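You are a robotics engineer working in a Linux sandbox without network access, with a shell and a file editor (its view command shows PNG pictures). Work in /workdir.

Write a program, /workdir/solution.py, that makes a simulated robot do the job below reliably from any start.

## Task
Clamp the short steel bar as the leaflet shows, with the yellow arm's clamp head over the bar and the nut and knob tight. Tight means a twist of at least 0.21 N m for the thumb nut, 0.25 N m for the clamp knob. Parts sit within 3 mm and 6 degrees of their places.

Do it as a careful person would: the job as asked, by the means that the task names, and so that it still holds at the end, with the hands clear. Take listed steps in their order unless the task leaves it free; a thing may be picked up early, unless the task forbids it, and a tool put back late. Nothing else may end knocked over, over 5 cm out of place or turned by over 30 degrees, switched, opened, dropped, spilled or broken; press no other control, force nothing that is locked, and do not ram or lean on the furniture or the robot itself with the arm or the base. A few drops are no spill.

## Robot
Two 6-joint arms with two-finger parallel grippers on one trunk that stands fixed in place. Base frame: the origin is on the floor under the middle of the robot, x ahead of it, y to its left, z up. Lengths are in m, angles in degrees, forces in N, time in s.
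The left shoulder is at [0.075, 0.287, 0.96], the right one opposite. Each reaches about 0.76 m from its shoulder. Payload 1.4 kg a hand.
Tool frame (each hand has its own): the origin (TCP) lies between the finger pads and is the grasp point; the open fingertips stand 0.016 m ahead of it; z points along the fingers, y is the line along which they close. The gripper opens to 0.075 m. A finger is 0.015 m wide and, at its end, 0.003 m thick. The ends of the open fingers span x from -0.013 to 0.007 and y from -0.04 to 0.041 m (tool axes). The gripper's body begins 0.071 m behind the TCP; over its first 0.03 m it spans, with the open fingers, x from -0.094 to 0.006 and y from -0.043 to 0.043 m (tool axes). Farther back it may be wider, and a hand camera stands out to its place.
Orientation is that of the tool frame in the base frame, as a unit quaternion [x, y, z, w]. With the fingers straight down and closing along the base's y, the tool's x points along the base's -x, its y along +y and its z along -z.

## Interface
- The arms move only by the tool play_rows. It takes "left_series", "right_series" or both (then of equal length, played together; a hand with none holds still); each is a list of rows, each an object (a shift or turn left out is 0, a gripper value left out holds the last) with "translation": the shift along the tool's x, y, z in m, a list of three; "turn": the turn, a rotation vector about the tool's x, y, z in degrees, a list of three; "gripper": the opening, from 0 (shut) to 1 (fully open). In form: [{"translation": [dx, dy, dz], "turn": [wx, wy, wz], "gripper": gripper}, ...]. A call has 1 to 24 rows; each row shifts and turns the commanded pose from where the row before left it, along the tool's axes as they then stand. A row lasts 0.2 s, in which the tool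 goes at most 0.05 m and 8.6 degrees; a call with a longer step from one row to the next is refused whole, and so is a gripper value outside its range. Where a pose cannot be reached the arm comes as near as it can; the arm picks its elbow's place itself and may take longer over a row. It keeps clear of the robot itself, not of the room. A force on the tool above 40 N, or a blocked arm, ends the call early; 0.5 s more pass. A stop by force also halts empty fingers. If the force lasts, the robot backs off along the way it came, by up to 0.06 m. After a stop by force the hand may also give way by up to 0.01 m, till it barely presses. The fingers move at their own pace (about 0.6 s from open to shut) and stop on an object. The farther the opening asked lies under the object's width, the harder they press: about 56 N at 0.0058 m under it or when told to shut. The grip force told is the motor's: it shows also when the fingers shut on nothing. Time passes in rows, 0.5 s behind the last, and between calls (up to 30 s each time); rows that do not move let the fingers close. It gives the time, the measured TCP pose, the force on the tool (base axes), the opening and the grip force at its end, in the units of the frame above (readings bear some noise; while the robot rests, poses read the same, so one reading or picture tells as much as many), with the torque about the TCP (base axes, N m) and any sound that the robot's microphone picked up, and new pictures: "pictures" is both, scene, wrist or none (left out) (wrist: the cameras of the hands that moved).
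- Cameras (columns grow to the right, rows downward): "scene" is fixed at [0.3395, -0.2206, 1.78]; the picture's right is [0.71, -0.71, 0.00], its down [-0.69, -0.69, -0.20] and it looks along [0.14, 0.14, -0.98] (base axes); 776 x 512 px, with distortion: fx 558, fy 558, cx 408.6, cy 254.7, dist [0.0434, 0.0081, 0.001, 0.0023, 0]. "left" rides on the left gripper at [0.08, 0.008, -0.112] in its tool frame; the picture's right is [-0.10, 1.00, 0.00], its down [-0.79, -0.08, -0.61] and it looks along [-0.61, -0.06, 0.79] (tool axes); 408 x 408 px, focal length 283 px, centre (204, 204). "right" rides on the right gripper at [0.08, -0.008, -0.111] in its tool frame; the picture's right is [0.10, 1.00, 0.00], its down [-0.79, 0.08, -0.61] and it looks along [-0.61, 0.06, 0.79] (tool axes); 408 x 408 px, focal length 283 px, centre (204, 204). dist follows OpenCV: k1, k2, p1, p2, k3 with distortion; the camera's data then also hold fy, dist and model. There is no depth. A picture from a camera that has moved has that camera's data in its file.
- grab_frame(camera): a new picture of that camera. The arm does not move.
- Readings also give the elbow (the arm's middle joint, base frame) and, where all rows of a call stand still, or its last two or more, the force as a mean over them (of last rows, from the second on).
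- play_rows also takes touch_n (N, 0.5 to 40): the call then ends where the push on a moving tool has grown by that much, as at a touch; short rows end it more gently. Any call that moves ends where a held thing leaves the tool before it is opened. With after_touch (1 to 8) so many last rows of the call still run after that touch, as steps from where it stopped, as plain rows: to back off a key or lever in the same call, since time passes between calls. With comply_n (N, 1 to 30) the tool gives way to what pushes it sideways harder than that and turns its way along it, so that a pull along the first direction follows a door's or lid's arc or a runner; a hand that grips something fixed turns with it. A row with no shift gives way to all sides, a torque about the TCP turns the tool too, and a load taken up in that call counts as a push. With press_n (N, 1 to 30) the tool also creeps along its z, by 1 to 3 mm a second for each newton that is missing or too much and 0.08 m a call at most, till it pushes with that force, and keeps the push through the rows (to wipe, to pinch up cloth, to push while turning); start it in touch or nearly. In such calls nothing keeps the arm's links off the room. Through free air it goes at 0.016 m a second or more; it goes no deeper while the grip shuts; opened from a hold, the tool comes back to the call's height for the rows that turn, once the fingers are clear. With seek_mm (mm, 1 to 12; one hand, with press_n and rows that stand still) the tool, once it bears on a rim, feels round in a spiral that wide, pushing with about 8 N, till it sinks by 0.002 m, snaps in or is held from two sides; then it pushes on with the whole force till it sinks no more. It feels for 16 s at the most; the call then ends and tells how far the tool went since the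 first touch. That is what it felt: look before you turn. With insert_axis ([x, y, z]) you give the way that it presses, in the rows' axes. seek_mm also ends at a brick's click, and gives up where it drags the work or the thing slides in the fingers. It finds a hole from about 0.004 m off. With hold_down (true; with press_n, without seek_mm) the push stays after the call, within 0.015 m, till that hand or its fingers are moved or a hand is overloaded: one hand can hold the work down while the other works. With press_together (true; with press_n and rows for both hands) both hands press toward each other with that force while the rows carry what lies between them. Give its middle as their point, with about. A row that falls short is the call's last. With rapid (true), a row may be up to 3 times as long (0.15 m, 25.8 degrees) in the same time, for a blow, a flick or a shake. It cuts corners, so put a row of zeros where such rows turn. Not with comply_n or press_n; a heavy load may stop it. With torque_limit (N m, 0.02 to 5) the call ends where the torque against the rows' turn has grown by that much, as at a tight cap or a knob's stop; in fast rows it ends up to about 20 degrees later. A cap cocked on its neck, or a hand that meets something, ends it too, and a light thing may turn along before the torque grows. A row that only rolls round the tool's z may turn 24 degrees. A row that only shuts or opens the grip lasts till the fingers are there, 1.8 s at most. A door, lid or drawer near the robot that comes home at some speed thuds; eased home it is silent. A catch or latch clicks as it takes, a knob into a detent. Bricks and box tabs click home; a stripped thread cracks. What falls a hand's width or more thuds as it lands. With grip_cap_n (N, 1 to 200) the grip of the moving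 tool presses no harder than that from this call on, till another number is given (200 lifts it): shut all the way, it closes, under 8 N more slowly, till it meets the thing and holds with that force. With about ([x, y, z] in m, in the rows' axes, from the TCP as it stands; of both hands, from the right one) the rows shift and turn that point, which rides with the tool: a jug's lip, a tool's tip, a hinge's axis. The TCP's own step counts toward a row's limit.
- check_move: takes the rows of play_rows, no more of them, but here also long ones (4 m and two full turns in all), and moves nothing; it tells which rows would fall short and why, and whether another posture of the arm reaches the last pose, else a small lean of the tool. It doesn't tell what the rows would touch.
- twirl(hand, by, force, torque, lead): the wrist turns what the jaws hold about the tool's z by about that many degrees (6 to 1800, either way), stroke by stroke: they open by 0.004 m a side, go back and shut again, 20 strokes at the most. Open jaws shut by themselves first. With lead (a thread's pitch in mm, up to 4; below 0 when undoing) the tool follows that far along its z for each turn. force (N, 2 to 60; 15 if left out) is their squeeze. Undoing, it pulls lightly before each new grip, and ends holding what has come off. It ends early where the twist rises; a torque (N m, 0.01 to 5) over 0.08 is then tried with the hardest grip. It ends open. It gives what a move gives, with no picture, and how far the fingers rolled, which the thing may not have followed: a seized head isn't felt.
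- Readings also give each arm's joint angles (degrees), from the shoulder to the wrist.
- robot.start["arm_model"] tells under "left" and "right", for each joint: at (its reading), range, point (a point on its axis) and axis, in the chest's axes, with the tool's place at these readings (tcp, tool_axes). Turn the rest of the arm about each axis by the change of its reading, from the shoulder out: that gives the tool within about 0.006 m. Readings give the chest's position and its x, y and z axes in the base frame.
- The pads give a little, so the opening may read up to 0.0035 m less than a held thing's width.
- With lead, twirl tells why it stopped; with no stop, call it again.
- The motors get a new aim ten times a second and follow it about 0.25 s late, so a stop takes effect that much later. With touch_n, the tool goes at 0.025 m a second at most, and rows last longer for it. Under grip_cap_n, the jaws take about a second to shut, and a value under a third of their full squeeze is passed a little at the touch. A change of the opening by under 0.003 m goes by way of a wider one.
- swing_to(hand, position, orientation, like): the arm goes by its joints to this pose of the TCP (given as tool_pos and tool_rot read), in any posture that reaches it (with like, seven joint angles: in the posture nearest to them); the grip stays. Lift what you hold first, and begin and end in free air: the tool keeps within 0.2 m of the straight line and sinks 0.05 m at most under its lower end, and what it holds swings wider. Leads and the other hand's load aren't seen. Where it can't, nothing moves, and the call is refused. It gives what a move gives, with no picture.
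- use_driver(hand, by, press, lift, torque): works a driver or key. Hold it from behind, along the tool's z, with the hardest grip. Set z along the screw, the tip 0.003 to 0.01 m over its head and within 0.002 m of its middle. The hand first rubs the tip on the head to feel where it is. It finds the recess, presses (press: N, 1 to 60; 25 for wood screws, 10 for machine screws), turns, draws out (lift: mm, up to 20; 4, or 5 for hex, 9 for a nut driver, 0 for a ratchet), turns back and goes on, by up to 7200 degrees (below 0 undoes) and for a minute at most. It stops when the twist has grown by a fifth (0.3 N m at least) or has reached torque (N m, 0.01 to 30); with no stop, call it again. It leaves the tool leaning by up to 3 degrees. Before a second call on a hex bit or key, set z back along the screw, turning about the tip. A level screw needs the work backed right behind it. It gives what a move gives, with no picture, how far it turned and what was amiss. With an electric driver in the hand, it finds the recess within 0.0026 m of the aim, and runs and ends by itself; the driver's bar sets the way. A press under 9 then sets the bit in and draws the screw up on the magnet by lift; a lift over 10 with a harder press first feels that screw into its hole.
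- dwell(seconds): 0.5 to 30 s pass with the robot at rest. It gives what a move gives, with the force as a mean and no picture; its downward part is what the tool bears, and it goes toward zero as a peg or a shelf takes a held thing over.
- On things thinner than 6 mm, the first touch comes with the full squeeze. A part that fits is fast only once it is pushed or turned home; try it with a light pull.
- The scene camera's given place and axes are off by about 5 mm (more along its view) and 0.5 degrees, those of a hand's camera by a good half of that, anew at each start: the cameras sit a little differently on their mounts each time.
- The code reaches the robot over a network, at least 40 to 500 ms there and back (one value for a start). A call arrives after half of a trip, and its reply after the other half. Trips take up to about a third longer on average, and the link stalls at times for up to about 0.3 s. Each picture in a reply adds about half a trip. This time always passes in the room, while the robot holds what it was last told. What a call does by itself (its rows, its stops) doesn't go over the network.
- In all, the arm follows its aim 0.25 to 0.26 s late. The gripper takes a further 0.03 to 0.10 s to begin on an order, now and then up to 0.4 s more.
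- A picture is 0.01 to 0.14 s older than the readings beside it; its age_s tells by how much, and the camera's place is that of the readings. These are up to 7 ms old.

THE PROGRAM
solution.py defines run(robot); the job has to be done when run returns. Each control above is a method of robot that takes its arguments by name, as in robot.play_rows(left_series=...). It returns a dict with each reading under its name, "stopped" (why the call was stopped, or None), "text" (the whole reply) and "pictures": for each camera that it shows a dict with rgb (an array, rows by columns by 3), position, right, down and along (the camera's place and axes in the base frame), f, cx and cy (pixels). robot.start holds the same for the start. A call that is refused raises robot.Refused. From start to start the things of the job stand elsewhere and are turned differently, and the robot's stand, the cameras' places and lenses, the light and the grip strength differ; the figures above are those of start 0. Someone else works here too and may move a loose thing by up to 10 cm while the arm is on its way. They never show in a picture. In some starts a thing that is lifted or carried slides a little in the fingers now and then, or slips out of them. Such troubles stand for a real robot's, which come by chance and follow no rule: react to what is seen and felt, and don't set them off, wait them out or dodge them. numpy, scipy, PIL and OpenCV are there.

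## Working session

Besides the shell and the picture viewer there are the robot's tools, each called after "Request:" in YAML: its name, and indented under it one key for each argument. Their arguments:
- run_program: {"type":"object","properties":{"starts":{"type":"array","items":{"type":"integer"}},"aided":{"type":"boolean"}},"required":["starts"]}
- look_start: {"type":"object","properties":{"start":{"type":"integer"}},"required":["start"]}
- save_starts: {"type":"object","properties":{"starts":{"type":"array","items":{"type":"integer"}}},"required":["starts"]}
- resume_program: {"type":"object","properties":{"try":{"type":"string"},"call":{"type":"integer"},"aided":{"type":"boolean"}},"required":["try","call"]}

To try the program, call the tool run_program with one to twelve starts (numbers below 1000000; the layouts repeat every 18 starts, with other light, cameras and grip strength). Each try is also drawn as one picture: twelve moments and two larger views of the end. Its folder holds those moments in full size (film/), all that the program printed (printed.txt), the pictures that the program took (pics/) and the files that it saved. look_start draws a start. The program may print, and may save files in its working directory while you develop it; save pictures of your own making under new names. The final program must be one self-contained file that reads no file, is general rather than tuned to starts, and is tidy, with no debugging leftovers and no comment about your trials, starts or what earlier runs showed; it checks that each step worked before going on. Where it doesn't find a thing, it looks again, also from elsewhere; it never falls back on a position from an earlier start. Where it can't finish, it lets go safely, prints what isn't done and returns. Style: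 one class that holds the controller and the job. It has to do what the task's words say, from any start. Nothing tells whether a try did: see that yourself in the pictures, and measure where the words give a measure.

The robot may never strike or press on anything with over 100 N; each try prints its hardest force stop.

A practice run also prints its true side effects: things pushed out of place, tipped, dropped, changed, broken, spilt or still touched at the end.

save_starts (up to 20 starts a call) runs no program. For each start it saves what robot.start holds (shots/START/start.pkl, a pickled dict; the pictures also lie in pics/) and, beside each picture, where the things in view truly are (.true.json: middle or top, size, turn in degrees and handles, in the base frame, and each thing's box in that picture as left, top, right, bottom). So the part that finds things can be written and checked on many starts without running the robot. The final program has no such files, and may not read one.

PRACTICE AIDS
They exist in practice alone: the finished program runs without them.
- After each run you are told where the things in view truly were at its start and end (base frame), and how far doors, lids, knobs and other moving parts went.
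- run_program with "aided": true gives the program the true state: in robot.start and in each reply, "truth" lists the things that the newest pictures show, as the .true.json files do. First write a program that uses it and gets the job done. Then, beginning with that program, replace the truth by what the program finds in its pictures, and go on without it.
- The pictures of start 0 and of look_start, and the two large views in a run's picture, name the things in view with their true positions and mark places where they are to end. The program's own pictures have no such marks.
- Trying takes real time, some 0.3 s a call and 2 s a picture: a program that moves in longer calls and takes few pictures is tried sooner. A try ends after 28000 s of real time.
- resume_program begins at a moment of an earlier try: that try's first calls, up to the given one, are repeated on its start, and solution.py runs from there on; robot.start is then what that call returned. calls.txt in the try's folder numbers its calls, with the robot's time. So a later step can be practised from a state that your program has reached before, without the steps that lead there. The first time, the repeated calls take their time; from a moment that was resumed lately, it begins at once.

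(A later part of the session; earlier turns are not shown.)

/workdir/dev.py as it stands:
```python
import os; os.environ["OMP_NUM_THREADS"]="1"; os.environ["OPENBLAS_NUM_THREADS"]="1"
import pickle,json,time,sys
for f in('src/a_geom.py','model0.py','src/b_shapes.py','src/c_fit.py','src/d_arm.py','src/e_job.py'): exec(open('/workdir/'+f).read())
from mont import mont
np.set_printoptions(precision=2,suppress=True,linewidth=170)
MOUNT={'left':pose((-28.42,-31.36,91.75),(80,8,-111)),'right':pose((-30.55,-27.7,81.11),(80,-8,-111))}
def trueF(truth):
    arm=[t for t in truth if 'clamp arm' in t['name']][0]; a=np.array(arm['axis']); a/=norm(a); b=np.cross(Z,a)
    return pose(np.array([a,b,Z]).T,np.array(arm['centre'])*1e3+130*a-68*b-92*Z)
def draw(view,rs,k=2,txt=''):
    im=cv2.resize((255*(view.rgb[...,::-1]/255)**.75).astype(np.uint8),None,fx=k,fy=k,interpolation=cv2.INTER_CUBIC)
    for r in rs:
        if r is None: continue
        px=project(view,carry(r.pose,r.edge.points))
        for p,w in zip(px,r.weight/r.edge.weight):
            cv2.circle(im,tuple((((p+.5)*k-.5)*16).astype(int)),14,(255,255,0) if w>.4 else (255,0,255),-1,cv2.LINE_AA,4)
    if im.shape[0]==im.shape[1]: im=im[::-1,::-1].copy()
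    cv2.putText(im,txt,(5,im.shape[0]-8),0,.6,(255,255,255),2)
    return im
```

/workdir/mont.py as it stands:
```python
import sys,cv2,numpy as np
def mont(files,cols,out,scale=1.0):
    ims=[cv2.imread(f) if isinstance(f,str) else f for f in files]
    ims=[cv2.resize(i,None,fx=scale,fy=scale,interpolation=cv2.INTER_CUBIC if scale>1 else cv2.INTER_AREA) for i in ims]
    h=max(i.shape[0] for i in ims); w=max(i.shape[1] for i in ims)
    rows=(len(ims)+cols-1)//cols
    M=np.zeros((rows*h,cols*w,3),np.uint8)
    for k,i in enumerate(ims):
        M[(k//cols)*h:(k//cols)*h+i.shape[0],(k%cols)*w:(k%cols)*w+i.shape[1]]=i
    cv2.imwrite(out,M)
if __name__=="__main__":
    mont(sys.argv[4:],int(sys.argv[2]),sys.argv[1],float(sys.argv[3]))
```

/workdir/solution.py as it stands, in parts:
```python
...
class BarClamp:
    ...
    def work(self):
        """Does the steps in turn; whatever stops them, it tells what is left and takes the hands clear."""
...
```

View /workdir/runs/050_start587/film.png

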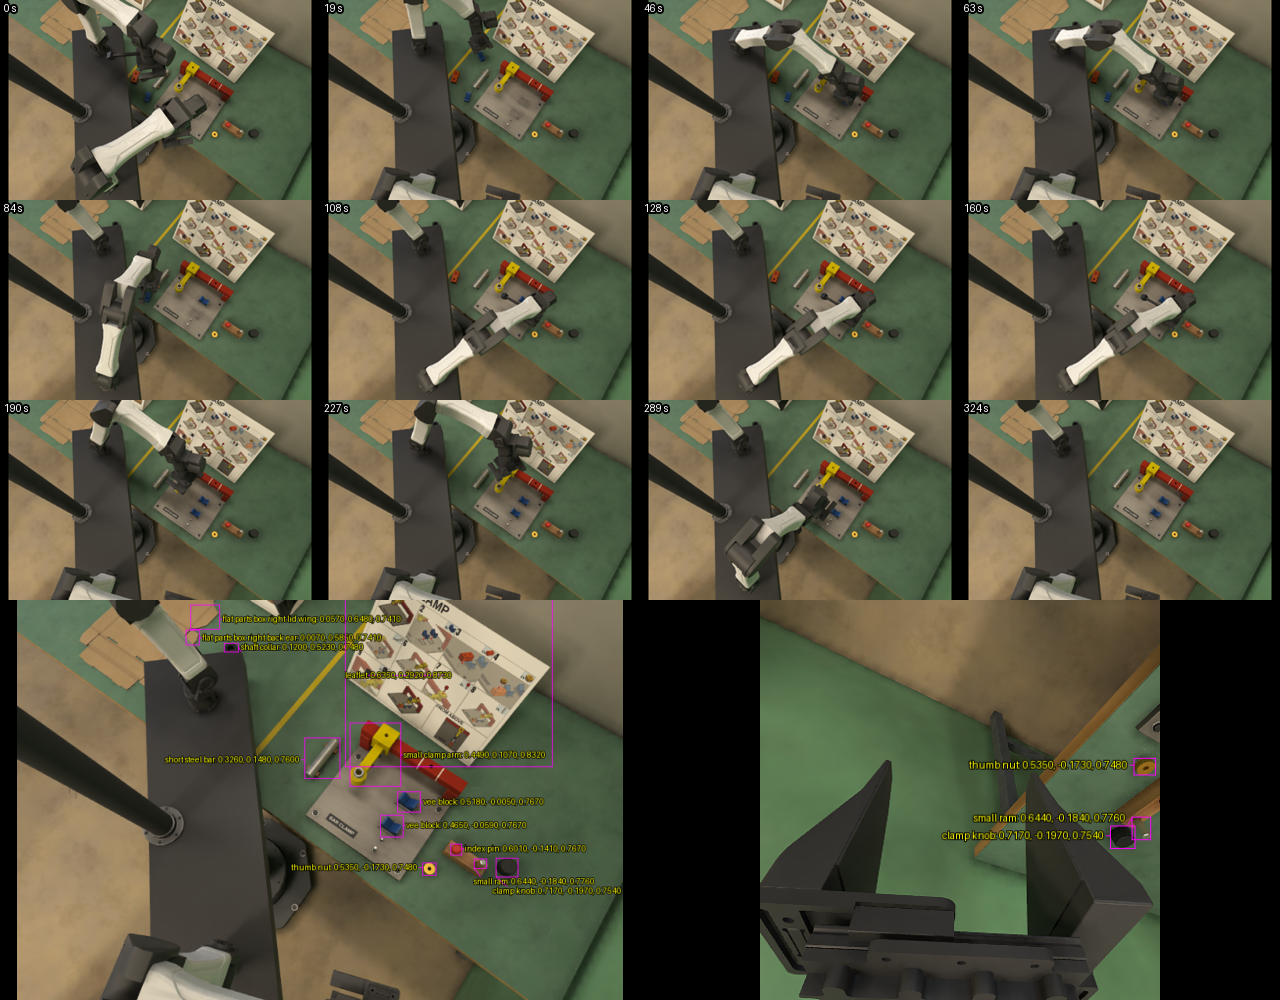

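```bash
cd /workdir; ls runs/050_start587/pics | grep png | tr '\n' ' '; echo; cat runs/050_start587/calls.txt | tr '\n' ';'; cat harness.py; cat cfg.py; cat stub.py
```

```text
000_left.png 000_right.png 000_scene.png 003_right.png 006_left.png 007_left.png 010_left.png 014_left.png 016_left.png 019_left.png 025_left.png 050_left.png 053_left.png 056_right.png 060_right.png 064_right.png 066_right.png 070_right.png 073_right.png 089_right.png 103_right.png 119_right.png 123_right.png 126_left.png 128_left.png 129_left.png 131_left.png 132_left.png 133_left.png 134_left.png 136_left.png 138_right.png 140_right.png 141_right.png 142_right.png 143_right.png 144_right.png 147_left.png 148_left.png 149_left.png 151_left.png 153_right.png 154_right.png 156_right.png 158_left.png 160_right.png 162_right.png 163_right.png 166_left.png 167_left.png 169_right.png 170_right.png 173_left.png 175_right.png 177_right.png 178_right.png 179_right.png 182_right.png 
1 5.7 s play_rows;2 8.1 s play_rows;3 11.6 s play_rows;4 14.6 s play_rows;5 18.3 s play_rows;6 20.4 s play_rows;7 20.7 s grab_frame;8 22.4 s play_rows;9 23.8 s play_rows;10 24.0 s grab_frame;11 25.5 s play_rows;12 27.4 s play_rows;13 33.6 s play_rows;14 36.5 s play_rows;15 38.4 s play_rows;16 39.8 s play_rows;17 41.1 s play_rows;18 42.4 s play_rows;19 42.7 s grab_frame;20 44.4 s play_rows;21 45.7 s play_rows;22 47.1 s play_rows;23 48.4 s play_rows;24 49.7 s play_rows;25 51.2 s play_rows;26 52.5 s play_rows;27 53.8 s play_rows;28 55.6 s play_rows;29 56.9 s play_rows;30 58.2 s play_rows;31 59.6 s play_rows;32 60.9 s play_rows;33 62.5 s play_rows;34 63.8 s play_rows;35 65.1 s play_rows;36 66.5 s play_rows;37 67.8 s play_rows;38 69.2 s play_rows;39 69.4 s grab_frame;40 71.5 s play_rows;41 72.6 s play_rows;42 74.5 s play_rows;43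 79.3 s play_rows;44 83.9 s play_rows;45 86.0 s play_rows;46 87.3 s play_rows;47 87.5 s grab_frame;48 89.3 s play_rows;49 90.7 s play_rows;50 90.9 s grab_frame;51 92.9 s play_rows;52 94.9 s play_rows;53 101.0 s play_rows;54 102.0 s play_rows;55 104.2 s play_rows;56 105.5 s play_rows;57 105.7 s grab_frame;58 107.5 s play_rows;59 108.8 s play_rows;60 110.8 s play_rows;61 112.1 s play_rows;62 113.4 s play_rows;63 114.8 s play_rows;64 116.1 s play_rows;65 117.5 s play_rows;66 118.8 s play_rows;67 120.1 s play_rows;68 121.5 s play_rows;69 122.8 s play_rows;70 123.0 s grab_frame;71 124.7 s play_rows;72 126.1 s play_rows;73 128.0 s play_rows;74 129.3 s play_rows;75 130.7 s play_rows;76 132.0 s play_rows;77 133.4 s play_rows;78 134.7 s play_rows;79 136.1 s play_rows;80 137.5 s play_rows;81 138.8 s play_rows;82 139.0 s grab_frame;83 140.8 s play_rows;84 142.2 s play_rows;85 143.5 s play_rows;86 144.9 s play_rows;87 146.2 s play_rows;88 147.5 s play_rows;89 148.9 s play_rows;90 150.2 s play_rows;91 151.9 s play_rows;92 153.3 s play_rows;93 154.6 s play_rows;94 156.0 s play_rows;95 156.9 s play_rows;96 157.1 s grab_frame;97 158.5 s play_rows;98 160.1 s play_rows;99 162.0 s play_rows;100 169.0 s play_rows;101 172.4 s play_rows;102 174.7 s play_rows;103 176.5 s play_rows;104 179.1 s play_rows;105 181.8 s play_rows;106 184.2 s play_rows;107 187.9 s play_rows;108 190.3 s play_rows;109 194.1 s play_rows;110 198.1 s play_rows;111 201.1 s play_rows;112 203.2 s play_rows;113 205.3 s play_rows;114 209.7 s play_rows;115 211.7 s play_rows;116 213.8 s play_rows;117 218.5 s play_rows;118 221.7 s play_rows;119 224.8 s play_rows;120 226.9 s play_rows;121 230.1 s play_rows;122 233.3 s play_rows;123 236.7 s play_rows;124 239.5 s play_rows;125 242.5 s play_rows;126 246.4 s play_rows;127 249.2 s play_rows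;128 252.3 s play_rows;129 255.8 s play_rows;130 261.4 s play_rows;131 267.0 s play_rows;132 272.3 s play_rows;133 275.1 s play_rows;134 278.4 s play_rows;135 282.2 s play_rows;136 286.1 s play_rows;137 288.7 s play_rows;138 292.7 s play_rows;139 296.9 s play_rows;140 301.1 s play_rows;141 304.7 s play_rows;142 308.5 s play_rows;143 312.5 s play_rows;144 316.3 s play_rows;145 317.5 s play_rows;146 318.4 s play_rows;147 320.4 s play_rows;148 324.2 s play_rows;"""Development wrapper: logs, overlay pictures, checkpoints.  cfg.py says what to do."""
from dev import *
import functools, traceback
class Proxy:
    def __init__(s, robot, log): s.r=robot; s.start=robot.start; s.Refused=robot.Refused; s.n=0; s.log=log
    def __getattr__(s,k):
        f=getattr(s.r,k)
        def g(**kw):
            try: r=f(**kw)
            except s.Refused as e: s.log(f'REFUSED {k} {e}'); raise
            s.n+=1; s.truth=r.get('truth'); r['_call']=k; r['_kw']=kw; return r
        return g
def fmt(x):
    if isinstance(x,np.ndarray):
        if x.shape==(4,4): return '<%.1f %.1f %.1f y%.0f t%.0f>'%(*x[:3,3],heading(x[:3,0]),np.degrees(np.arccos(min(1,abs(x[2,2])))))
        return str(x.round(1)) if x.size<9 else '[..]'
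    if isinstance(x,Record):
        if hasattr(x,'name'): return x.name
        if hasattr(x,'direct'): return f'move({x.hand.name} lean{np.degrees(np.arccos(np.clip(-x.grip.tool[2,2],-1,1))):.0f} w{x.grip.width} cost{x.cost:.1f} to{fmt(x.target)} {"direct" if x.direct else "relay"})'
        if hasattr(x,'way'): return f'rake({x.hand.name} cost{x.cost:.1f} way{fmt(x.way)} {fmt(x.tool)})'
        if hasattr(x,'sweep'): return f'stroke({x.hand.name} cost{x.cost:.1f} sweep{x.sweep} {fmt(x.tool)})'
        if hasattr(x,'share'): return 'fit(%.2f %.0f)'%(x.share,getattr(x,'matched',0))
        return 'rec'
    if isinstance(x,float): return '%.2f'%x
    if isinstance(x,(list,tuple)): return '['+','.join(fmt(i) for i in x[:4])+']'
    if callable(x): return 'fn'
    return str(x)
NAMES={'steel bar':'short steel bar','ram':'small ram'}
QUIET={'best_grasp','outward','above','withdraw','descend','take','told_tool','shoulder','misreading','tool','mount','camera','angles','sensitivity','learn','bodies','own_bodies','surroundings','view','masks','sight','leeway','levelled','coverage','try_pose','floor','headings','obstacles','gaps','costs','grasps','play','glide','line','new_hand','part','spot','jaws','slide','load','holding','carried','ways','rest_height','guesses','other','observe','lead','coax','check_grip','lose','base','hops','sits','scrub','move_part','let_go','bring','release','gauge','height','swing','swung','swept','fits_at','steps','work','fit_in','run_down','loosely','perches','approach','route','over_holder','seats','patches'}
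class Dev(BarClamp):
    def __init__(s,robot,verbose=1):
        s.f=open('out.txt','w',buffering=1); s.g=open('replies.txt','w',buffering=1); s.depth=0; s.F=None; s.truth={}; s.verbose=verbose; s.base_n=0; s.t0=time.process_time()
        os.makedirs('dbg',exist_ok=True); os.makedirs('ck',exist_ok=True)
        super().__init__(Proxy(robot,s.log))
    def log(s,*a): print(' '*s.depth+' '.join(fmt(x) for x in a),file=s.f)
    def n(s): return s.robot.n+s.base_n
    def overlay(s,h):
        v=h.view; k=2
        im=cv2.resize((255*(v.rgb[...,::-1]/255)**.75).astype(np.uint8),None,fx=k,fy=k,interpolation=cv2.INTER_CUBIC)
        bs=s.surroundings(h); up=s.camera(h)[2,:3]
        for i,(so,T) in enumerate(bs):
            if not len(so) or so[0].colour=='hand': continue
            try: e=outline(v,so,T,bs[:i]+bs[i+1:],up)
            except Exception: continue
            for p in project(v,carry(T,e.points)): cv2.circle(im,tuple((((p+.5)*k-.5)*16).astype(int)),12,(255,255,0),-1,cv2.LINE_AA,4)
        im=im[::-1,::-1].copy(); cv2.putText(im,f'{s.n()} {h.name}',(5,20),0,.7,(255,255,255),2)
        cv2.imwrite(f'dbg/{s.n():04d}{h.name[0]}.jpg',im)
        s.save(f'v{s.n():04d}{h.name[0]}',h)
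    def take(s,r):
        if hasattr(s,'parts'):
            s.n_=s.robot.n; s.robot.n-=1
            for h in s.hands:
                if h.view is not None: s.overlay(h)
            s.robot.n=s.n_
        super().take(r)
        tr=s.robot.truth if s.robot.n else r.get('truth')
        if tr:
            th=tr['things'] if isinstance(tr,dict) else tr
            if s.F is None and any('clamp arm' in t['name'] and t['now']==0 for t in th): s.F=trueF(th)
            s.truth=th
        if '_call' in r and not r.get('_seen'):
            r['_seen']=True; print('#',s.n(),r['_call'],json.dumps(r['_kw'],default=str)[:3000],'\n',r['text'],file=s.g)
            extra=[l for l in r['text'].split('\n') if 'joints allow' not in l and 'head pan' not in l and 'stops so far' not in l and not l.startswith(('clock','left_','right_','chest')) and l.strip() and 'picture' not in l.lower()]
            kw={k:v for k,v in r['_kw'].items() if k not in('left_series','right_series','pictures','position','orientation','hand','camera')}
            if r['stopped'] or kw or s.verbose>=2 or r['_call'] not in ('play_rows','grab_frame'):
                hn=r['_kw'].get('hand') or r['_kw'].get('camera') or ('left' if 'left_series' in r['_kw'] else 'right'); h=s.hands[hn=='right']
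                s.log(f'#{s.n()} {r["_call"]}',kw or '',s.tool(h),'F',np.array(r[hn+'_wrist_force']),'w%.1f'%h.opening,r['stopped'] or '',' | '.join(extra)[:300])
            elif extra: s.log(f'#{s.n()}',' | '.join(extra)[:200])
        return r
    def true_error(s,part,T):
        """estimate minus truth"""
        if s.F is None: return ''
        c=carry(T,part.kind.middle); ts=[t for t in s.truth if t['name']==NAMES.get(part.name,part.name)]
        if not ts: return ''
        t=min(ts,key=lambda t:norm(carry(inv(s.F),np.array(t['centre'])*1e3)-c)); tc=carry(inv(s.F),np.array(t['centre'])*1e3)
        return 'true %s y%.0f t%d err %s'%(tc.round(1),wrapped(t['yaw']-heading(s.F[:3,0])),t['tilt'],(c-tc).round(1))
    def accept(s,h,p,f):
        super().accept(h,p,f); s.log('=',p,p.pose,'up%.0f sh%.2f cov%.2f ev%.0f'%(np.degrees(np.arccos(p.pose[2,2].clip(-1,1))),f.share,f.cover.share,f.evidence),s.true_error(p,p.pose))
    def play(s,h,path,*a,**k):
        todo=getattr(s,'drops',{})
        if h.held and len(path)>=6 and not k.get('torque_limit') and todo.get(h.held.part.name) and s.rng.random()<.6:
            todo[h.held.part.name]-=1; n=s.rng.integers(3,len(path)+1); poses=frames([h.aim,*path[:n]])[-1]
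            rows=[r for A,B in zip(poses,poses[1:]) for r in rows_between(A,B)][:22]; h.aim=path[n-1]
            rows[-2]['gripper']=1.; s.take(s.robot.play_rows(**{h.name+'_series':rows},pictures='none')); s.anchor(h)
            s.log('FORCED DROP',h.held.part,s.load(h)); s.force_lost(h)
        q=h.angles; r=super().play(h,path,*a,**k)
        if getattr(s,'cinching',None) is not None: s.log(f'cinch #{s.n()} M',str(np.array(s.reply[h.name+'_moment'])),'F',np.array(s.reply[h.name+'_wrist_force']),'hd %.1f'%heading(s.tool(h)[:3,1]))
        if s.verbose==1.5: s.log(f'#{s.n()}',s.tool(h)[:3,3],'aim-q',str((path[-1]-h.angles).round(2)),'dq',str((h.angles-q).round(2)),'F',np.array(s.reply[h.name+'_wrist_force']))
        return r
    def force_lost(s,h): h.opening=0; s.check_grip(h)
    def lift(s,h):
        todo=getattr(s,'slips',{})
        if todo.get(h.held.part.name):
            todo[h.held.part.name]-=1; s.slide(h,shift(z=HOVER)@s.tool(h))
            s.take(s.robot.play_rows(**{h.name+'_series':[{'gripper':1.},{},{}]},pictures='none'))
            s.log('FORCED SLIP',h.held.part,s.load(h)); s.force_lost(h)
        r=super().lift(h); todo=getattr(s,'tumbles',{})
        if r and todo.get(h.held.part.name):
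            todo[h.held.part.name]-=1; T=s.tool(h); best=None
            for a in s.rng.permutation([-80,-65,-50,50,65,80]):
                U=shift(z=10)@T@pose(Y*a)
                if s.costs(h,U[None],30,T[:3,3])[0]<np.inf: best=U; break
            if best is not None: s.slide(h,best)
            s.take(s.robot.play_rows(**{h.name+'_series':[{'gripper':1.},{},{}]},pictures='none'))
            s.log('FORCED TUMBLE',h.held.part,s.load(h)); s.force_lost(h)
        return r
    def identify(s,p):
        super().identify(p)
        if p.pose is None: s.log('IDENT PHANTOM',p,p.phantoms[-1],s.true_error(p,shift(*p.phantoms[-1])))
        else: s.log('IDENT',p,p.pose,'up%.0f'%np.degrees(np.arccos(p.pose[2,2].clip(-1,1))),s.true_error(p,p.pose))
    def spot(s,h,p):
        r=super().spot(h,p)
        if p.astray and r: s.log('spot',p,*['%s u%.0f ev%.1f;'%(carry(f.where,p.kind.middle).round(),np.degrees(np.arccos(f.where[2,2].clip(-1,1))),f.evidence) for f in r[:3]])
        return r
    def learn(s,h,f,where,*a):
        t=s.tool(h); super().learn(h,f,where,*a)
        if not a: s.log('fix',f,'tool moved',s.tool(h)[:3,3]-t[:3,3])
    def sight_load(s,h,*a,**k):
        r=super().sight_load(h,*a,**k); T=s.camera(h)@h.held.seen
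        s.log('load',T,'inhand',twist_between(inv(h.held.grip.tool),s.mount(h)@h.held.seen),'w%.1f'%h.opening,s.true_error(h.held.part,T)); return r
    def gauge(s,h,solids,where,axis):
        r=super().gauge(h,solids,where,axis); t=''
        if solids is CARRIAGE: t=[round(x['now']*1e3-130,2) for x in s.truth if 'clamp arm' in x['name']]
        else: t=s.true_error([p for p in s.parts if p.kind.solids is solids][0],r)
        s.log(f'gauge @{s.n()}',where[:3,3],'->',r[:3,3],'MISSED' if r is where else '',t); return r
    def sits(s,h,p,goal):
        r=super().sits(h,p,goal); m=pose(at=p.kind.middle); f=s.sight(h,p.kind.solids,goal,spread(3,2,m),3)
        s.log(f'sits {r} @{s.n()}',f,f and twist_between(goal@m,s.camera(h)@f.pose@m),s.true_error(p,goal)); return r
    def scrub(s,h,goal,depth,*a):
        n=s.n(); r=super().scrub(h,goal,depth,*a); s.log(f'scrub {r} {s.n()-n} steps @{s.n()} depth {depth:.1f}',(s.load(h)-goal)[:3,3]); return r
    def steps(s):
        def go(name,f):
            try: f()
            except Exception as e: s.log('Trouble',e) if isinstance(e,Trouble) else s.log(traceback.format_exc()); print('FAILED',name,e); (s.stand_clear() if getattr(s,'goon',0) else exec('raise'))
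            s.mark(name.replace(' ','_'))
        every=[(name,functools.partial(go,name,f)) for name,f in super().steps()]
        return [x for i,x in enumerate(every) if i in getattr(s,'only',range(99))]
    def cinch(s,part,stroke,seat):
        s.cinching=part; s.log('stroke',stroke.hand,'q',stroke.hand.angles)
        try: return super().cinch(part,stroke,seat)
        finally: s.cinching=None
    def save(s,name,viewer=None):
        def hand(h):
            d=dict(vars(h))
            d['view']=None if h is not viewer else Record(**{k:(v.astype(np.float16) if k=='rgb' else v) for k,v in vars(h.view).items() if k!='masks'})
            if h.held: d['held']=dict(vars(h.held),part=[p is h.held.part for p in s.parts].index(True))
            return d
        d={k:v for k,v in vars(s).items() if k not in('f','g','robot','hands','parts','reply','depth','verbose','t0','frame','cinching','rng')}
        d.update(base_n=s.n(),_hands=[hand(h) for h in s.hands],_parts=[{k:v for k,v in vars(p).items() if k!='kind'} for p in s.parts],_frame=len(s.frame))
        pickle.dump(d,open(f'ck/{name}.pkl','wb'))
    def restore(s,path):
        d=pickle.load(open(path,'rb'))
        for p,q in zip(s.parts,d.pop('_parts')): vars(p).update(q)
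        for h,q in zip(s.hands,d.pop('_hands')):
            vars(h).update(q)
            if h.view is not None: h.view.rgb=h.view.rgb.astype(np.float32)
            if h.held: h.held=Record(**dict(q['held'],part=s.parts[q['held']['part']]))
        n=d.pop("_frame"); d.pop("base",0); vars(s).update(d)
        s.frame=[] if not n else FIXTURE if s.carriage is not None else FIXTURE+carriage_solids(s.station)
    def mark(s,name):
        s.save(name); s.log(f'=== CHECKPOINT {name} call {s.n()} clock {s.reply["clock"]} cpu {time.process_time()-s.t0:.0f}')
def wrap(name,f):
    @functools.wraps(f)
    def g(s,*a,**k):
        s.log(f'>{name}',*a,*[f'{x}={fmt(y)}' for x,y in k.items()],f'@{s.n()}') if name not in BRIEF else None
        s.depth+=1; t=time.process_time()
        try: r=f(s,*a,**k)
        finally: s.depth-=1
        t=time.process_time()-t
        if name in BRIEF:
            if name=='settle': s.log(f'settle {r} @{s.n()}',s.tool(a[0])[:3,3]-a[1][:3,3])
            elif name=='travel': s.log(f'travel @{s.n()}',a[0],a[1],r)
            elif r is False or t>3: s.log(name,*a[1:2],r,f'@{s.n()} {t:.1f}s')
        elif r is not None or t>3: s.log(f'<{name}',r,f'{t:.1f}s')
        return r
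    return g
BRIEF={'settle','travel','accept','sight_fixture','sight_fingers','track','sight_load','scan','anchor','park'}
for name,f in vars(BarClamp).items():
    if callable(f) and not isinstance(f,staticmethod) and not name.startswith('_') and name not in QUIET: setattr(Dev,name,wrap(name,getattr(Dev,name)))
def offline(path):
    class R: start=pickle.load(open('/workdir/shots/0/start.pkl','rb')); Refused=Exception
    cwd=os.getcwd(); os.makedirs('/tmp/off',exist_ok=True); os.chdir('/tmp/off'); s=Dev(R()); os.chdir(cwd); s.f=sys.stdout
    if path: s.restore(path)
    return s
def run(robot):
    g=dict(globals()); exec(open('/workdir/cfg.py').read(),g)
    start=robot.start
    if g.get('RESUME'):
        class R:
            start=pickle.load(open('/workdir/shots/0/start.pkl','rb')); Refused=robot.Refused
            def __getattr__(s,k): return getattr(robot,k)
        s=Dev(R(),g.get('VERBOSE',1)); s.restore(g['RESUME']); s.reply=start
    else: s=Dev(robot,g.get('VERBOSE',1))
    try: g['job'](s)
    except Exception: s.log(traceback.format_exc()); print(traceback.format_exc().strip().split("\n")[-1][:200])
    for h in s.hands:
        if h.view is not None: s.overlay(h)
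    s.mark('end')
def job(s):
    s.work()
import sys; sys.path.insert(0,'/workdir')
from harness import run
```

```bash
cd /workdir; P=runs/050_start587/pics; python3 mont.py v/a.png 5 0.8 $P/{126,128,129,131,132,133,134,136}_left.png $P/{138,140,141}_right.png $P/{147,148,149,151,158,166,167,173}_left.png $P/153_right.png; cat runs/050_start587/printed.txt; for n in 126 128 129 131; do cat $P/${n}_left.json; echo; done
```

```text
Stopped: the end stop was not found. Not done: end stop on its stud and dowel; thumb nut tight; bar in the vees at the stop; clamp arm between its marks; index pin in; ram in the clamp head; clamp knob tight.
{"position": [0.1908, 0.1978, 0.9542], "right": [0.4738, 0.8806, 0.0049], "down": [0.8699, -0.4688, 0.1535], "along": [0.1375, -0.0685, -0.9881], "f": 282.9, "cx": 204.0, "cy": 204.0, "age_s": 0.023}
{"position": [0.1733, 0.2106, 1.0458], "right": [0.662, 0.7495, 0.0084], "down": [0.682, -0.607, 0.408], "along": [0.3109, -0.2644, -0.9129], "f": 282.9, "cx": 204.0, "cy": 204.0, "age_s": 0.039}
{"position": [0.1749, 0.2042, 1.0338], "right": [0.9667, 0.256, 0.0013], "down": [0.2121, -0.8037, 0.5559], "along": [0.1435, -0.5371, -0.8313], "f": 282.9, "cx": 204.0, "cy": 204.0, "age_s": 0.042}
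{"position": [0.2001, 0.2294, 1.0328], "right": [0.511, 0.8592, 0.0261], "down": [0.7118, -0.4399, 0.5476], "along": [0.482, -0.2613, -0.8364], "f": 282.9, "cx": 204.0, "cy": 204.0, "age_s": 0.038}
```

View /workdir/v/a.png

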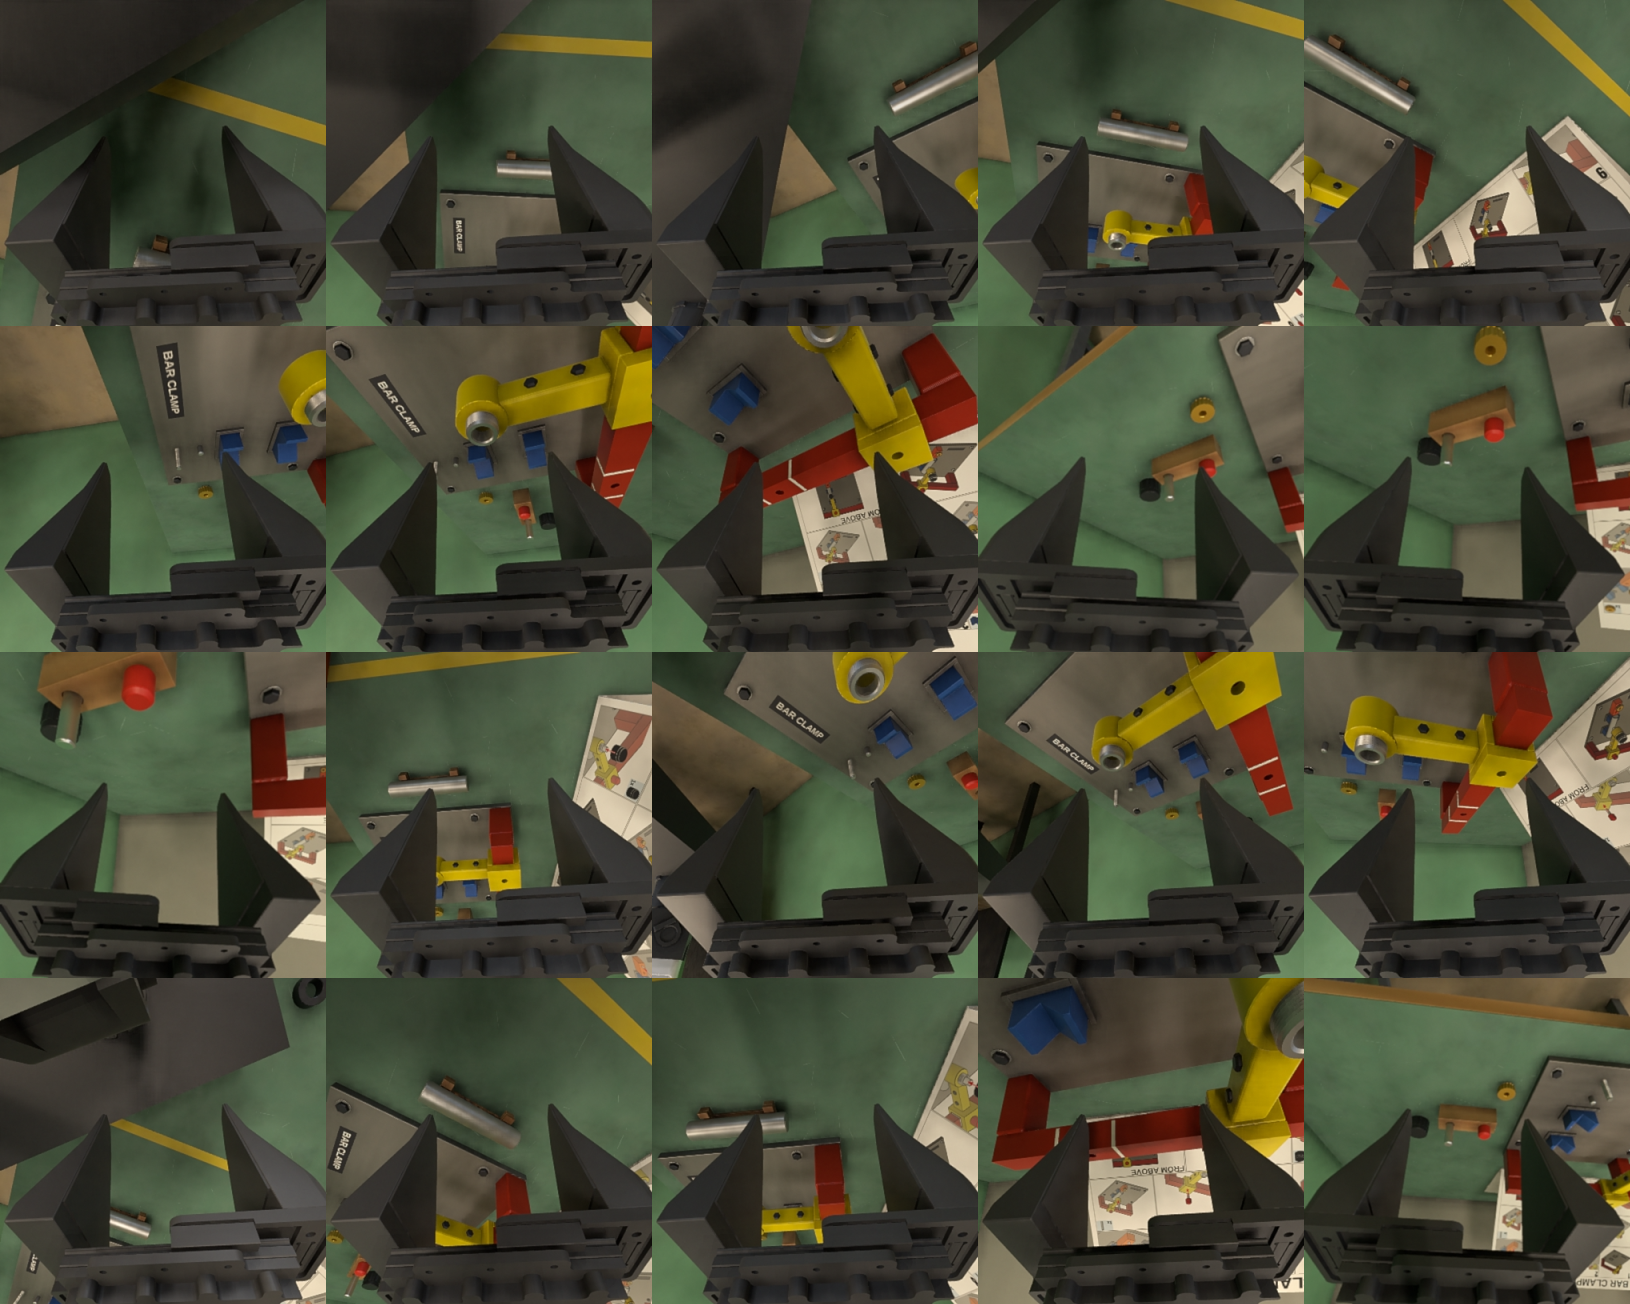

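```bash
cd /workdir; cp -r src src_bak4; cp stub.py solution.py; cat > cfg.py <<'E'
def job(s):
    s.only=range(5)
    s.work()
E
cat src/d_arm.py; cat src/b_shapes.py
```

```text
# ---------------------------------------------------------------- an arm's geometry

AXES = np.array([Z, Y, Y, Y, X, Z])
LINKS = np.array([(20, 0, 0), (0, 0, 264), (0, 0, 252.25), (0, 0, 73.7), (0, 0, 0), (44, 0, 166.4)])
SPINS = [np.pad(np.cross(np.eye(3), axis), (0, 1)) for axis in AXES]
REACHES = [pose(at=link) for link in LINKS]
SOFTNESS = np.degrees(1 / np.array([80, 80, 80, 14, 11, 10]))  # degrees that a joint gives for each N m
FRICTION = np.array([0.25, 0.9, 0.7, 0.6, 0.4, 0.35])  # degrees that a moving joint trails its aim
MOTOR = np.array([(-64, 0, 0, 40)])  # a ball round the motor that juts out of the wrist, in the fifth joint's frame
RANGES = np.array([(-140, 140), (-85, 115), (0, 158), (-72, 99), (-85, 85), (-115, 115)])


def frames(angles):
    """From the shoulder: the frame of each joint and, last, that of the tool; also for a stack of postures."""
    turn = np.radians(np.asarray(angles, float).T)[..., None, None]
    chain = [np.broadcast_to(np.eye(4), turn.shape[1:-2] + (4, 4))]
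    for spin, link, angle in zip(SPINS, REACHES, turn):
        chain.append(chain[-1] @ (np.eye(4) + np.sin(angle) * spin + (1 - np.cos(angle)) * (spin @ spin)) @ link)
    return np.array(chain)


def angles_for(T):
    """The joint angles for tool poses given from the shoulder; a pose out of reach gives a straight elbow."""
    x, z = T[..., :3, 0], T[..., :3, 2]
    wrist = T[..., :3, 3] - T[..., :3, :3] @ LINKS[5]
    swing = np.arctan2(wrist[..., 1], wrist[..., 0])
    out = np.stack([np.cos(swing), np.sin(swing), 0 * swing], -1)
    pitch = np.arctan2((z * out).sum(-1), z[..., 2]) % (2 * np.pi)
    upper, fore, short = LINKS[1:4, 2]
    r = (wrist * out).sum(-1) - LINKS[0, 0] - short * np.sin(pitch)
    h = wrist[..., 2] - short * np.cos(pitch)
    elbow = np.arccos(np.clip((r * r + h * h - upper ** 2 - fore ** 2) / (2 * upper * fore), -1, 1))
    lift = np.arctan2(r, h) - np.arctan2(fore * np.sin(elbow), upper + fore * np.cos(elbow))
    unrolled = np.cos(pitch)[..., None] * out - np.sin(pitch)[..., None] * Z
    return np.degrees(np.stack([swing, lift, elbow, pitch - lift - elbow, np.arcsin(np.cross(z, out)[..., 2]),
                                np.arctan2((np.cross(unrolled, x) * z).sum(-1), (unrolled * x).sum(-1))], -1))


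def off_body(tools, opening):
    """How far tool poses, as the robot reads them, are from those that it refuses for meeting its own body."""
    balls = hand_balls(opening)
    return (room(carry(tools, balls[:, :3]), [(TRUNK, np.eye(4))]) - balls[:, 3]).min(-1)


def jacobian(chain):
    """The twist of the tool for a degree of each joint."""
    tool = inv(chain[-1])
    return np.array([adjoint(tool @ joint)[:, :3] @ axis for joint, axis in zip(chain, AXES)]).T


def leverage(chain, force, torque=0 * Z):
    """The torque on each joint, in N m, of a force and a torque at the tool, both in the shoulder's axes."""
    axes, arms = np.einsum("nij,nj->ni", chain[:6, :3, :3], AXES), (chain[6, :3, 3] - chain[:6, :3, 3]) / 1000
    return (axes * (np.cross(arms, force) + torque)).sum(1)


def cheapest_way(costs, first, last):
    """The cost and the levels of the best way through a table of stations by levels, from one level to another."""
    levels = np.arange(costs.shape[1])
    climbs = np.abs(levels - levels[:, None])
    steps = np.where(climbs > 2, np.inf, 10.0 * climbs ** 2)
    total, ending = (np.array([row[min(k, end):max(k, end) + 1].sum() for k in levels])
                     for row, end in ((costs[0], first), (costs[-1], last)))
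    choices = []
    for row in costs[1:]:
        choices.append((total + steps).argmin(1))
        total = (total + steps).min(1) + row
    total += ending - costs[-1]
    way = [total.argmin()]
    for choice in reversed(choices):
        way.append(choice[way[-1]])
    return total.min(), way[::-1]


def rows_between(A, B):
    """As few rows as will take the tool from one pose to another."""
    whole = twist_between(A, B)
    count = 1 + int(max(norm(whole[:3]) / 8.4, norm(whole[3:]) / 49))
    poses = [twisted(A, whole * i / count) for i in range(count + 1)]
    twists = [twist_between(*pair) for pair in zip(poses, poses[1:])]
    return [{"turn": twist[:3].tolist(), "translation": (twist[3:] / 1000).tolist()} for twist in twists]
# ---------------------------------------------------------------- what the things look like
# The fixture's frame lies on the table under the clamp head's working place: x along the bridge, y toward it.
# A part's frame lies in the middle of its underside.

COLOURS = {"": (70, 85, 64), "plate": (95, 88, 73), "red": (138, 38, 20), "yellow": (175, 150, 8),
           "white": (175, 160, 135), "dark": (42, 40, 36), "steel": (140, 135, 113), "wood": (122, 88, 50),
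           "blue": (30, 60, 100), "orange": (185, 70, 20), "brass": (150, 110, 30), "cherry": (170, 43, 26),
           "hand": (45, 43, 40), "finger": (55, 52, 48), "hole": (0, 0, 0)}
PLATE_TOP, PARKED, PIN_HOLE, DOWEL, STUD = 12, -131, 115.2, -78, -110
HANDLE = (0, 55, 92)
STOP_TOP, HOLDER_TOP, CRADLE, VEES = 38, 32, 7.7, 30.4


def fixture_solids():
    """The plate with its pockets, dowel, stud and screws, and the red bridge with its marks."""
    solids = [box((-190, 90), (-135, 135), (0, PLATE_TOP), "plate", 4),
              box((-142.6, -57.7), (-115.3, -95.4), (11, 12.1), "dark"),
              turned([(3.5, 11), (3.5, 25), (2.5, 26)], "steel", (0, DOWEL), facets=16),
              turned([(3.85, 11), (3.85, 46), (2.85, 47)], "steel", (0, STUD), facets=16),
              box((-190, 90), (100.1, 130.3), (78.6, 104), "red", 4), disc(4.5, 104, "hole", (0, PIN_HOLE))]
    solids += [box(xs, (100.1, 130.3), (11, 79.6), "red", 4) for xs in ((-190, -160.3), (60.3, 90))]
    for x, y in lattice((-172.5, 72.5), (-117.5, 70)):
        solids += [turned([(8.3, 11), (8.3, 13)], "white", (x, y), facets=16),
                   solid([(x + 6.7 * np.cos(a), y + 6.7 * np.sin(a), z)
                          for a in np.radians(np.arange(40, 400, 60)) for z in (12, 17.6)], "dark")]
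    for side in (-1, 1):
        solids.append(box((24.3 * side, 27.9 * side), (99.9, 130.5), (79.6, 104.2), "white"))
        for y in (-38, 38):
            solids += [box((23.15 * side, 27.8 * side), (y - 17.7, y + 17.7), (11, 16.4), "plate"),
                       box((-27.8, 27.8), (y + 13.15 * side, y + 17.7 * side), (11, 16.4), "plate")]
    return solids


def carriage_solids(x=0):
    """The yellow arm with its clamp head, at a place along the bridge."""
    return [box((x - 23.9, x + 23.9), (91.5, 139), (71, 116.2), "yellow"), disc(4.5, 116.2, "hole", (x, PIN_HOLE)),
            box((x - 11.4, x + 11.4), (10, 100), (79.5, 101.4), "yellow"),
            turned([(19.8, 72.8), (19.8, 104.5)], "yellow", (x, 0), facets=32),
            turned([(11.85, 103.5), (11.85, 115.3), (10.35, 116.8)], "steel", (x, 0)), disc(8.4, 116.8, "hole", (x, 0))]


def finger_solids(opening, colour, pad=0):
    """Both fingers in the tool's frame, made thicker all round by `pad`."""
    levels = [(16.3 + pad, -6, 5.3, 3), (-13.3, -27.7, 7.6, 6.6), (-49.9, -45, 11.6, 17.7), (-70, -60, 14, 24)]
    return [solid([(x, side * (opening / 2 + y), z) for z, back, front, thick in pair
                   for x in (back - pad, front + pad) for y in (-pad, thick + pad)], colour, 2 + 50 * pad)
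            for side in (-1, 1) for pair in zip(levels, levels[1:])]


FIXTURE, CARRIAGE = fixture_solids(), carriage_solids()
BENCH = [box((-2000, 2000), (-2000, 2000), (-100, 0), "", 2000)]
BEAM = 170  # how far the robot's own trunk juts out over the bench
TRUNK = [box((-300, x), ys, (800, z), "hand", 2000)
         for x, ys, z in ((BEAM, (-437, 437), 860), (110, (235, 345), 1030), (110, (-345, -235), 1030))]
HAND = [box((-100, 115), (-70, 70), (-260, 20), "", 2000)]
STAGING = [(-75, -65), (-135, -75), (-165, -55), (-245, -110), (-330, -50), (145, -85), (145, 60)]
PALM = [box((-100, 14), (-75, 75), (-105, -63), "hand", 200)]
PAD = np.array([-1.5, 0, 8])
LEANS = range(-180, 180, 5)


def hand_balls(opening):
    """Balls (x, y, z, radius) that take in a hand with its camera and wrist, in the tool's frame."""
    fingers = [(x, side * (opening / 2 + thick / 2), z, radius)
               for z, back, front, thick, radius in ((15, -4.5, 4, 3, 2), (8, -10, 4.5, 4, 3), (0, -15, 4, 5, 4),
                                                     (-12, -23, 4, 7, 6), (-25, -28, 4, 11, 9), (-40, -33, 3, 15, 13))
               for x in np.linspace(back, front, 3) for side in (-1, 1)]
    fingers += [(x, side * (opening / 2 + 11), -57, 14) for x in range(-78, 6, 20) for side in (-1, 1)]
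    palm = [(*p, 18) for p in lattice(range(-80, 0, 24), (-28, 0, 28), (-80,))]
    stalk = [(x, 0, -120, 13) for x in (15, 40, 62)] + [(87, y, -120, 15) for y in (-7, 7)]
    wrist = [(-44, 0, z, radius) for z, radius in ((-115, 36), (-150, 44), (-190, 48), (-235, 48))]
    return np.array(fingers + palm + stalk + wrist)


def grip(point, closing, lean, width):
    """A way to hold a part: the pads at a point, closing along a heading or end to end, the fingers at a lean."""
    across = X * 90 if closing == "ends" else Z * (closing - 90)
    tool = pose(across, point) @ pose(Y * (180 - lean)) @ pose(at=-PAD)
    return Record(tool=tool, width=width)


def part_kind(colour, weight, solids, rests, styles, spin=None, reversible=False):
    """A kind of part: the ways it can lie on a level face, and the ways to hold it.

    It looks the same after a half turn, after any turn about `spin`, and upside down if it is reversible."""
    corners = np.vstack([s.corners for s in solids])
    low, high = corners.min(0), corners.max(0)
    middle = pose(at=(low + high) / 2)
    spins = [pose(), pose(Z * 180)] if spin is None else [pose(spin * angle) for angle in range(0, 360, 10)]
    flips = [pose(), pose(X * 180)] if reversible else [pose()]
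    turns = np.array([middle @ turn @ flip @ inv(middle) for flip in flips for turn in spins])
    rests = [shift(z=-carry(pose(turn), corners)[:, 2].min()) @ pose(turn) for turn in rests]
    grips = [grip(point, closing, lean, width) for point, closing, width in styles for lean in LEANS]
    return Record(colour=colour, weight=weight, solids=solids, corners=corners, middle=middle[:3, 3], size=high - low,
                  turns=turns, rests=rests, round=spin is Z, grips=grips,
                  tools=turns @ np.reshape([g.tool for g in grips], (-1, 1, 4, 4)),
                  coloured=[s for s in solids if s.colour == colour], contrast=0.5 if colour == "steel" else 1)


def part_kinds():
    """The loose things of the job, by name."""
    half_vee = ((0, 0.5), (22.2, 0.5), (22.2, 29.9), (17.6, 29.9), (0, 12.3))
    vee = [solid([(side * x, y, z) for y in (-12.2, 12.2) for x, z in half_vee], "blue", 2) for side in (-1, 1)]
    stop = [box((-14, 14), (-32, 32), (0, 26), "orange", 2)]
    stop += [disc(4.9, z, "hole", (0, y)) for y in (-16, 16) for z in (0.25, 26)]
    nut = [turned([(13.7, 4.2), (13.7, 15)], "brass"), turned([(8.6, 0), (8.6, 4.5)], "brass"),
           disc(4.4, 15, "hole"), disc(4.6, 0.25, "hole")]
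    bar = [turned([(11.7, -60), (12.7, -59), (12.7, 59), (11.7, 60)], "steel", (0, 12.5), lying=True)]
    pin = [turned([(9.8, 30), (10.8, 31), (10.8, 48), (8.8, 50)], "cherry"),
           turned([(2.9, 0), (3.9, 1.5), (3.9, 31)], "steel", facets=16)]
    ram = [turned([(6, 0), (7, 1), (7, 71), (6, 72)], "steel", facets=16)]
    knob = [turned([(20, 0), (20, 20)], "dark", facets=32), turned([(18.8, 19), (18.8, 27.3)], "dark", facets=32),
            disc(12.5, 0.25, "hole")]
    holder = [box((-50, 50), (-16, 16), (0, HOLDER_TOP), "wood")]
    cradle = [box((-6.3, 6.3), (-35, 35), (0, 4), "wood")]
    for ys in ((-46, -34), (34, 46)):
        cradle += [box(xs, ys, (0, top), "wood") for xs, top in (((-19, -11), 12), ((-11, 11), 7.5), ((11, 19), 12))]
    upright, side, end, over = 0 * X, X * 90, Y * 90, X * 180
    return {
        "vee block": part_kind("blue", 1.8, vee, [upright, side, end, over],
                               [((0, 0, z), 0, 45) for z in (18, 13)] + [((x, 0, 18), 90, 25) for x in (14, -14)]),
        "end stop": part_kind("orange", 2.0, stop, [upright, side, end],
                              [((0, 0, 15), 0, 28), ((0, 16, 17), 0, 28), ((0, -16, 17), 0, 28), ((0, 0, 17), 90, 64)],
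                              reversible=True),
        "thumb nut": part_kind("brass", 0.6, nut, [upright, side, over],
                               [((0, 0, z), 0, 27) for z in (11.5, 15, 3.5)] + [((0, 0, 7.5), "ends", 15)], Z),
        "steel bar": part_kind("steel", 4.5, bar, [upright], [((0, 0, 12.5), 0, 25)], Y, reversible=True),
        "index pin": part_kind("cherry", 0.3, pin, [side, over, upright],
                               [((0, 0, z), 0, 22) for z in (43, 37)] + [((0, 0, 25), "ends", 50)], Z),
        "ram": part_kind("steel", 0.8, ram, [side, upright], [((0, y, 66), 0, 14) for y in (0, 4)], Z, reversible=True),
        "clamp knob": part_kind("dark", 0.6, knob, [upright, side, over],
                                [((0, 0, z), 0, 40) for z in (14, 24)] + [((0, 0, 13.6), "ends", 27)], Z),
        "holder": part_kind("wood", 0, holder, [upright], []),
        "cradle": part_kind("wood", 0, cradle, [upright], []),
    }


def restings(kind, rests, point, step):
    """The poses of a part that lies in one of some ways over a point of a level face, its heading in steps."""
    for rest in rests:
        upright = abs(rest[2, 2]) > 0.9
        for yaw in [0] if kind.round and upright else range(0, 180 if upright else 360, step):
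            where = pose(Z * yaw) @ rest
            yield shift(*(point - carry(where, kind.middle))[:2], point[2]) @ where
```

Request:
run_program:
  starts: [587]
  aided: true

```text
start 587: the program ran to its end; ended at 284 s after 157 calls; force stops 0; side effects: none; picture: runs/051_start587/film.png
truly, at the start (base frame, m): vee block middle [0.244, 0.062, 0.755], turned -115.0 degrees; vee block middle [0.347, 0.278, 0.755], turned 104.0 degrees; end stop middle [0.195, 0.182, 0.753], turned -24.0 degrees; short steel bar middle [0.326, 0.148, 0.76], turned -45.0 degrees; index pin middle [0.601, -0.141, 0.767], turned -45.0 degrees; small ram middle [0.644, -0.184, 0.776], turned -45.0 degrees; thumb nut middle [0.535, -0.173, 0.748], turned -90.0 degrees; clamp knob middle [0.717, -0.197, 0.754], turned 47.0 degrees; small clamp arm middle [0.447, 0.108, 0.832], slid to 0.0 (shut 0.0, open 0.164)
truly, at the end (base frame, m): vee block middle [0.464, -0.058, 0.767], turned 135.0 degrees; vee block middle [0.518, -0.004, 0.767], turned 135.0 degrees; end stop middle [0.425, -0.098, 0.765], turned 135.0 degrees; short steel bar middle [0.326, 0.148, 0.76], turned -45.0 degrees; index pin middle [0.601, -0.141, 0.767], turned -45.0 degrees; small ram middle [0.644, -0.184, 0.776], turned -45.0 degrees; thumb nut middle [0.535, -0.173, 0.748], turned -90.0 degrees; clamp knob middle [0.717, -0.197, 0.754], turned 47.0 degrees; shaft collar middle [0.12, 0.523, 0.748], turned -45.0 degrees; small clamp arm middle [0.447, 0.108, 0.832], slid to 0.0 (shut 0.0, open 0.164); flat parts box right back ear middle [0.007, 0.585, 0.741], turned to 0.0 degrees (shut 90.0, open 0.0); flat parts box right lid wing middle [0.057, 0.648,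 0.741], turned to 0.0 degrees (shut 90.0, open 0.0); leaflet middle [0.635, 0.292, 0.873], turned -50.0 degrees
truly, parts that move: small clamp arm slides from 0 (shut) to 164 (open) mm: 0 at the start, 0 to 0 on the way, 0 at the end; flat parts box right back ear turns from 90 (shut) to 0 (open) degrees: 0 at the start, 0 to 0 on the way, 0 at the end; flat parts box right lid wing turns from 90 (shut) to 0 (open) degrees: 0 at the start, 0 to 0 on the way, 0 at the end; flat parts box right side turns from 90 (shut) to 0 (open) degrees: 0 at the start, 0 to 0 on the way, 0 at the end; flat parts box right front ear turns from 90 (shut) to 0 (open) degrees: -0 at the start, -0 to -0 on the way, -0 at the end
The bar is clamped.
```

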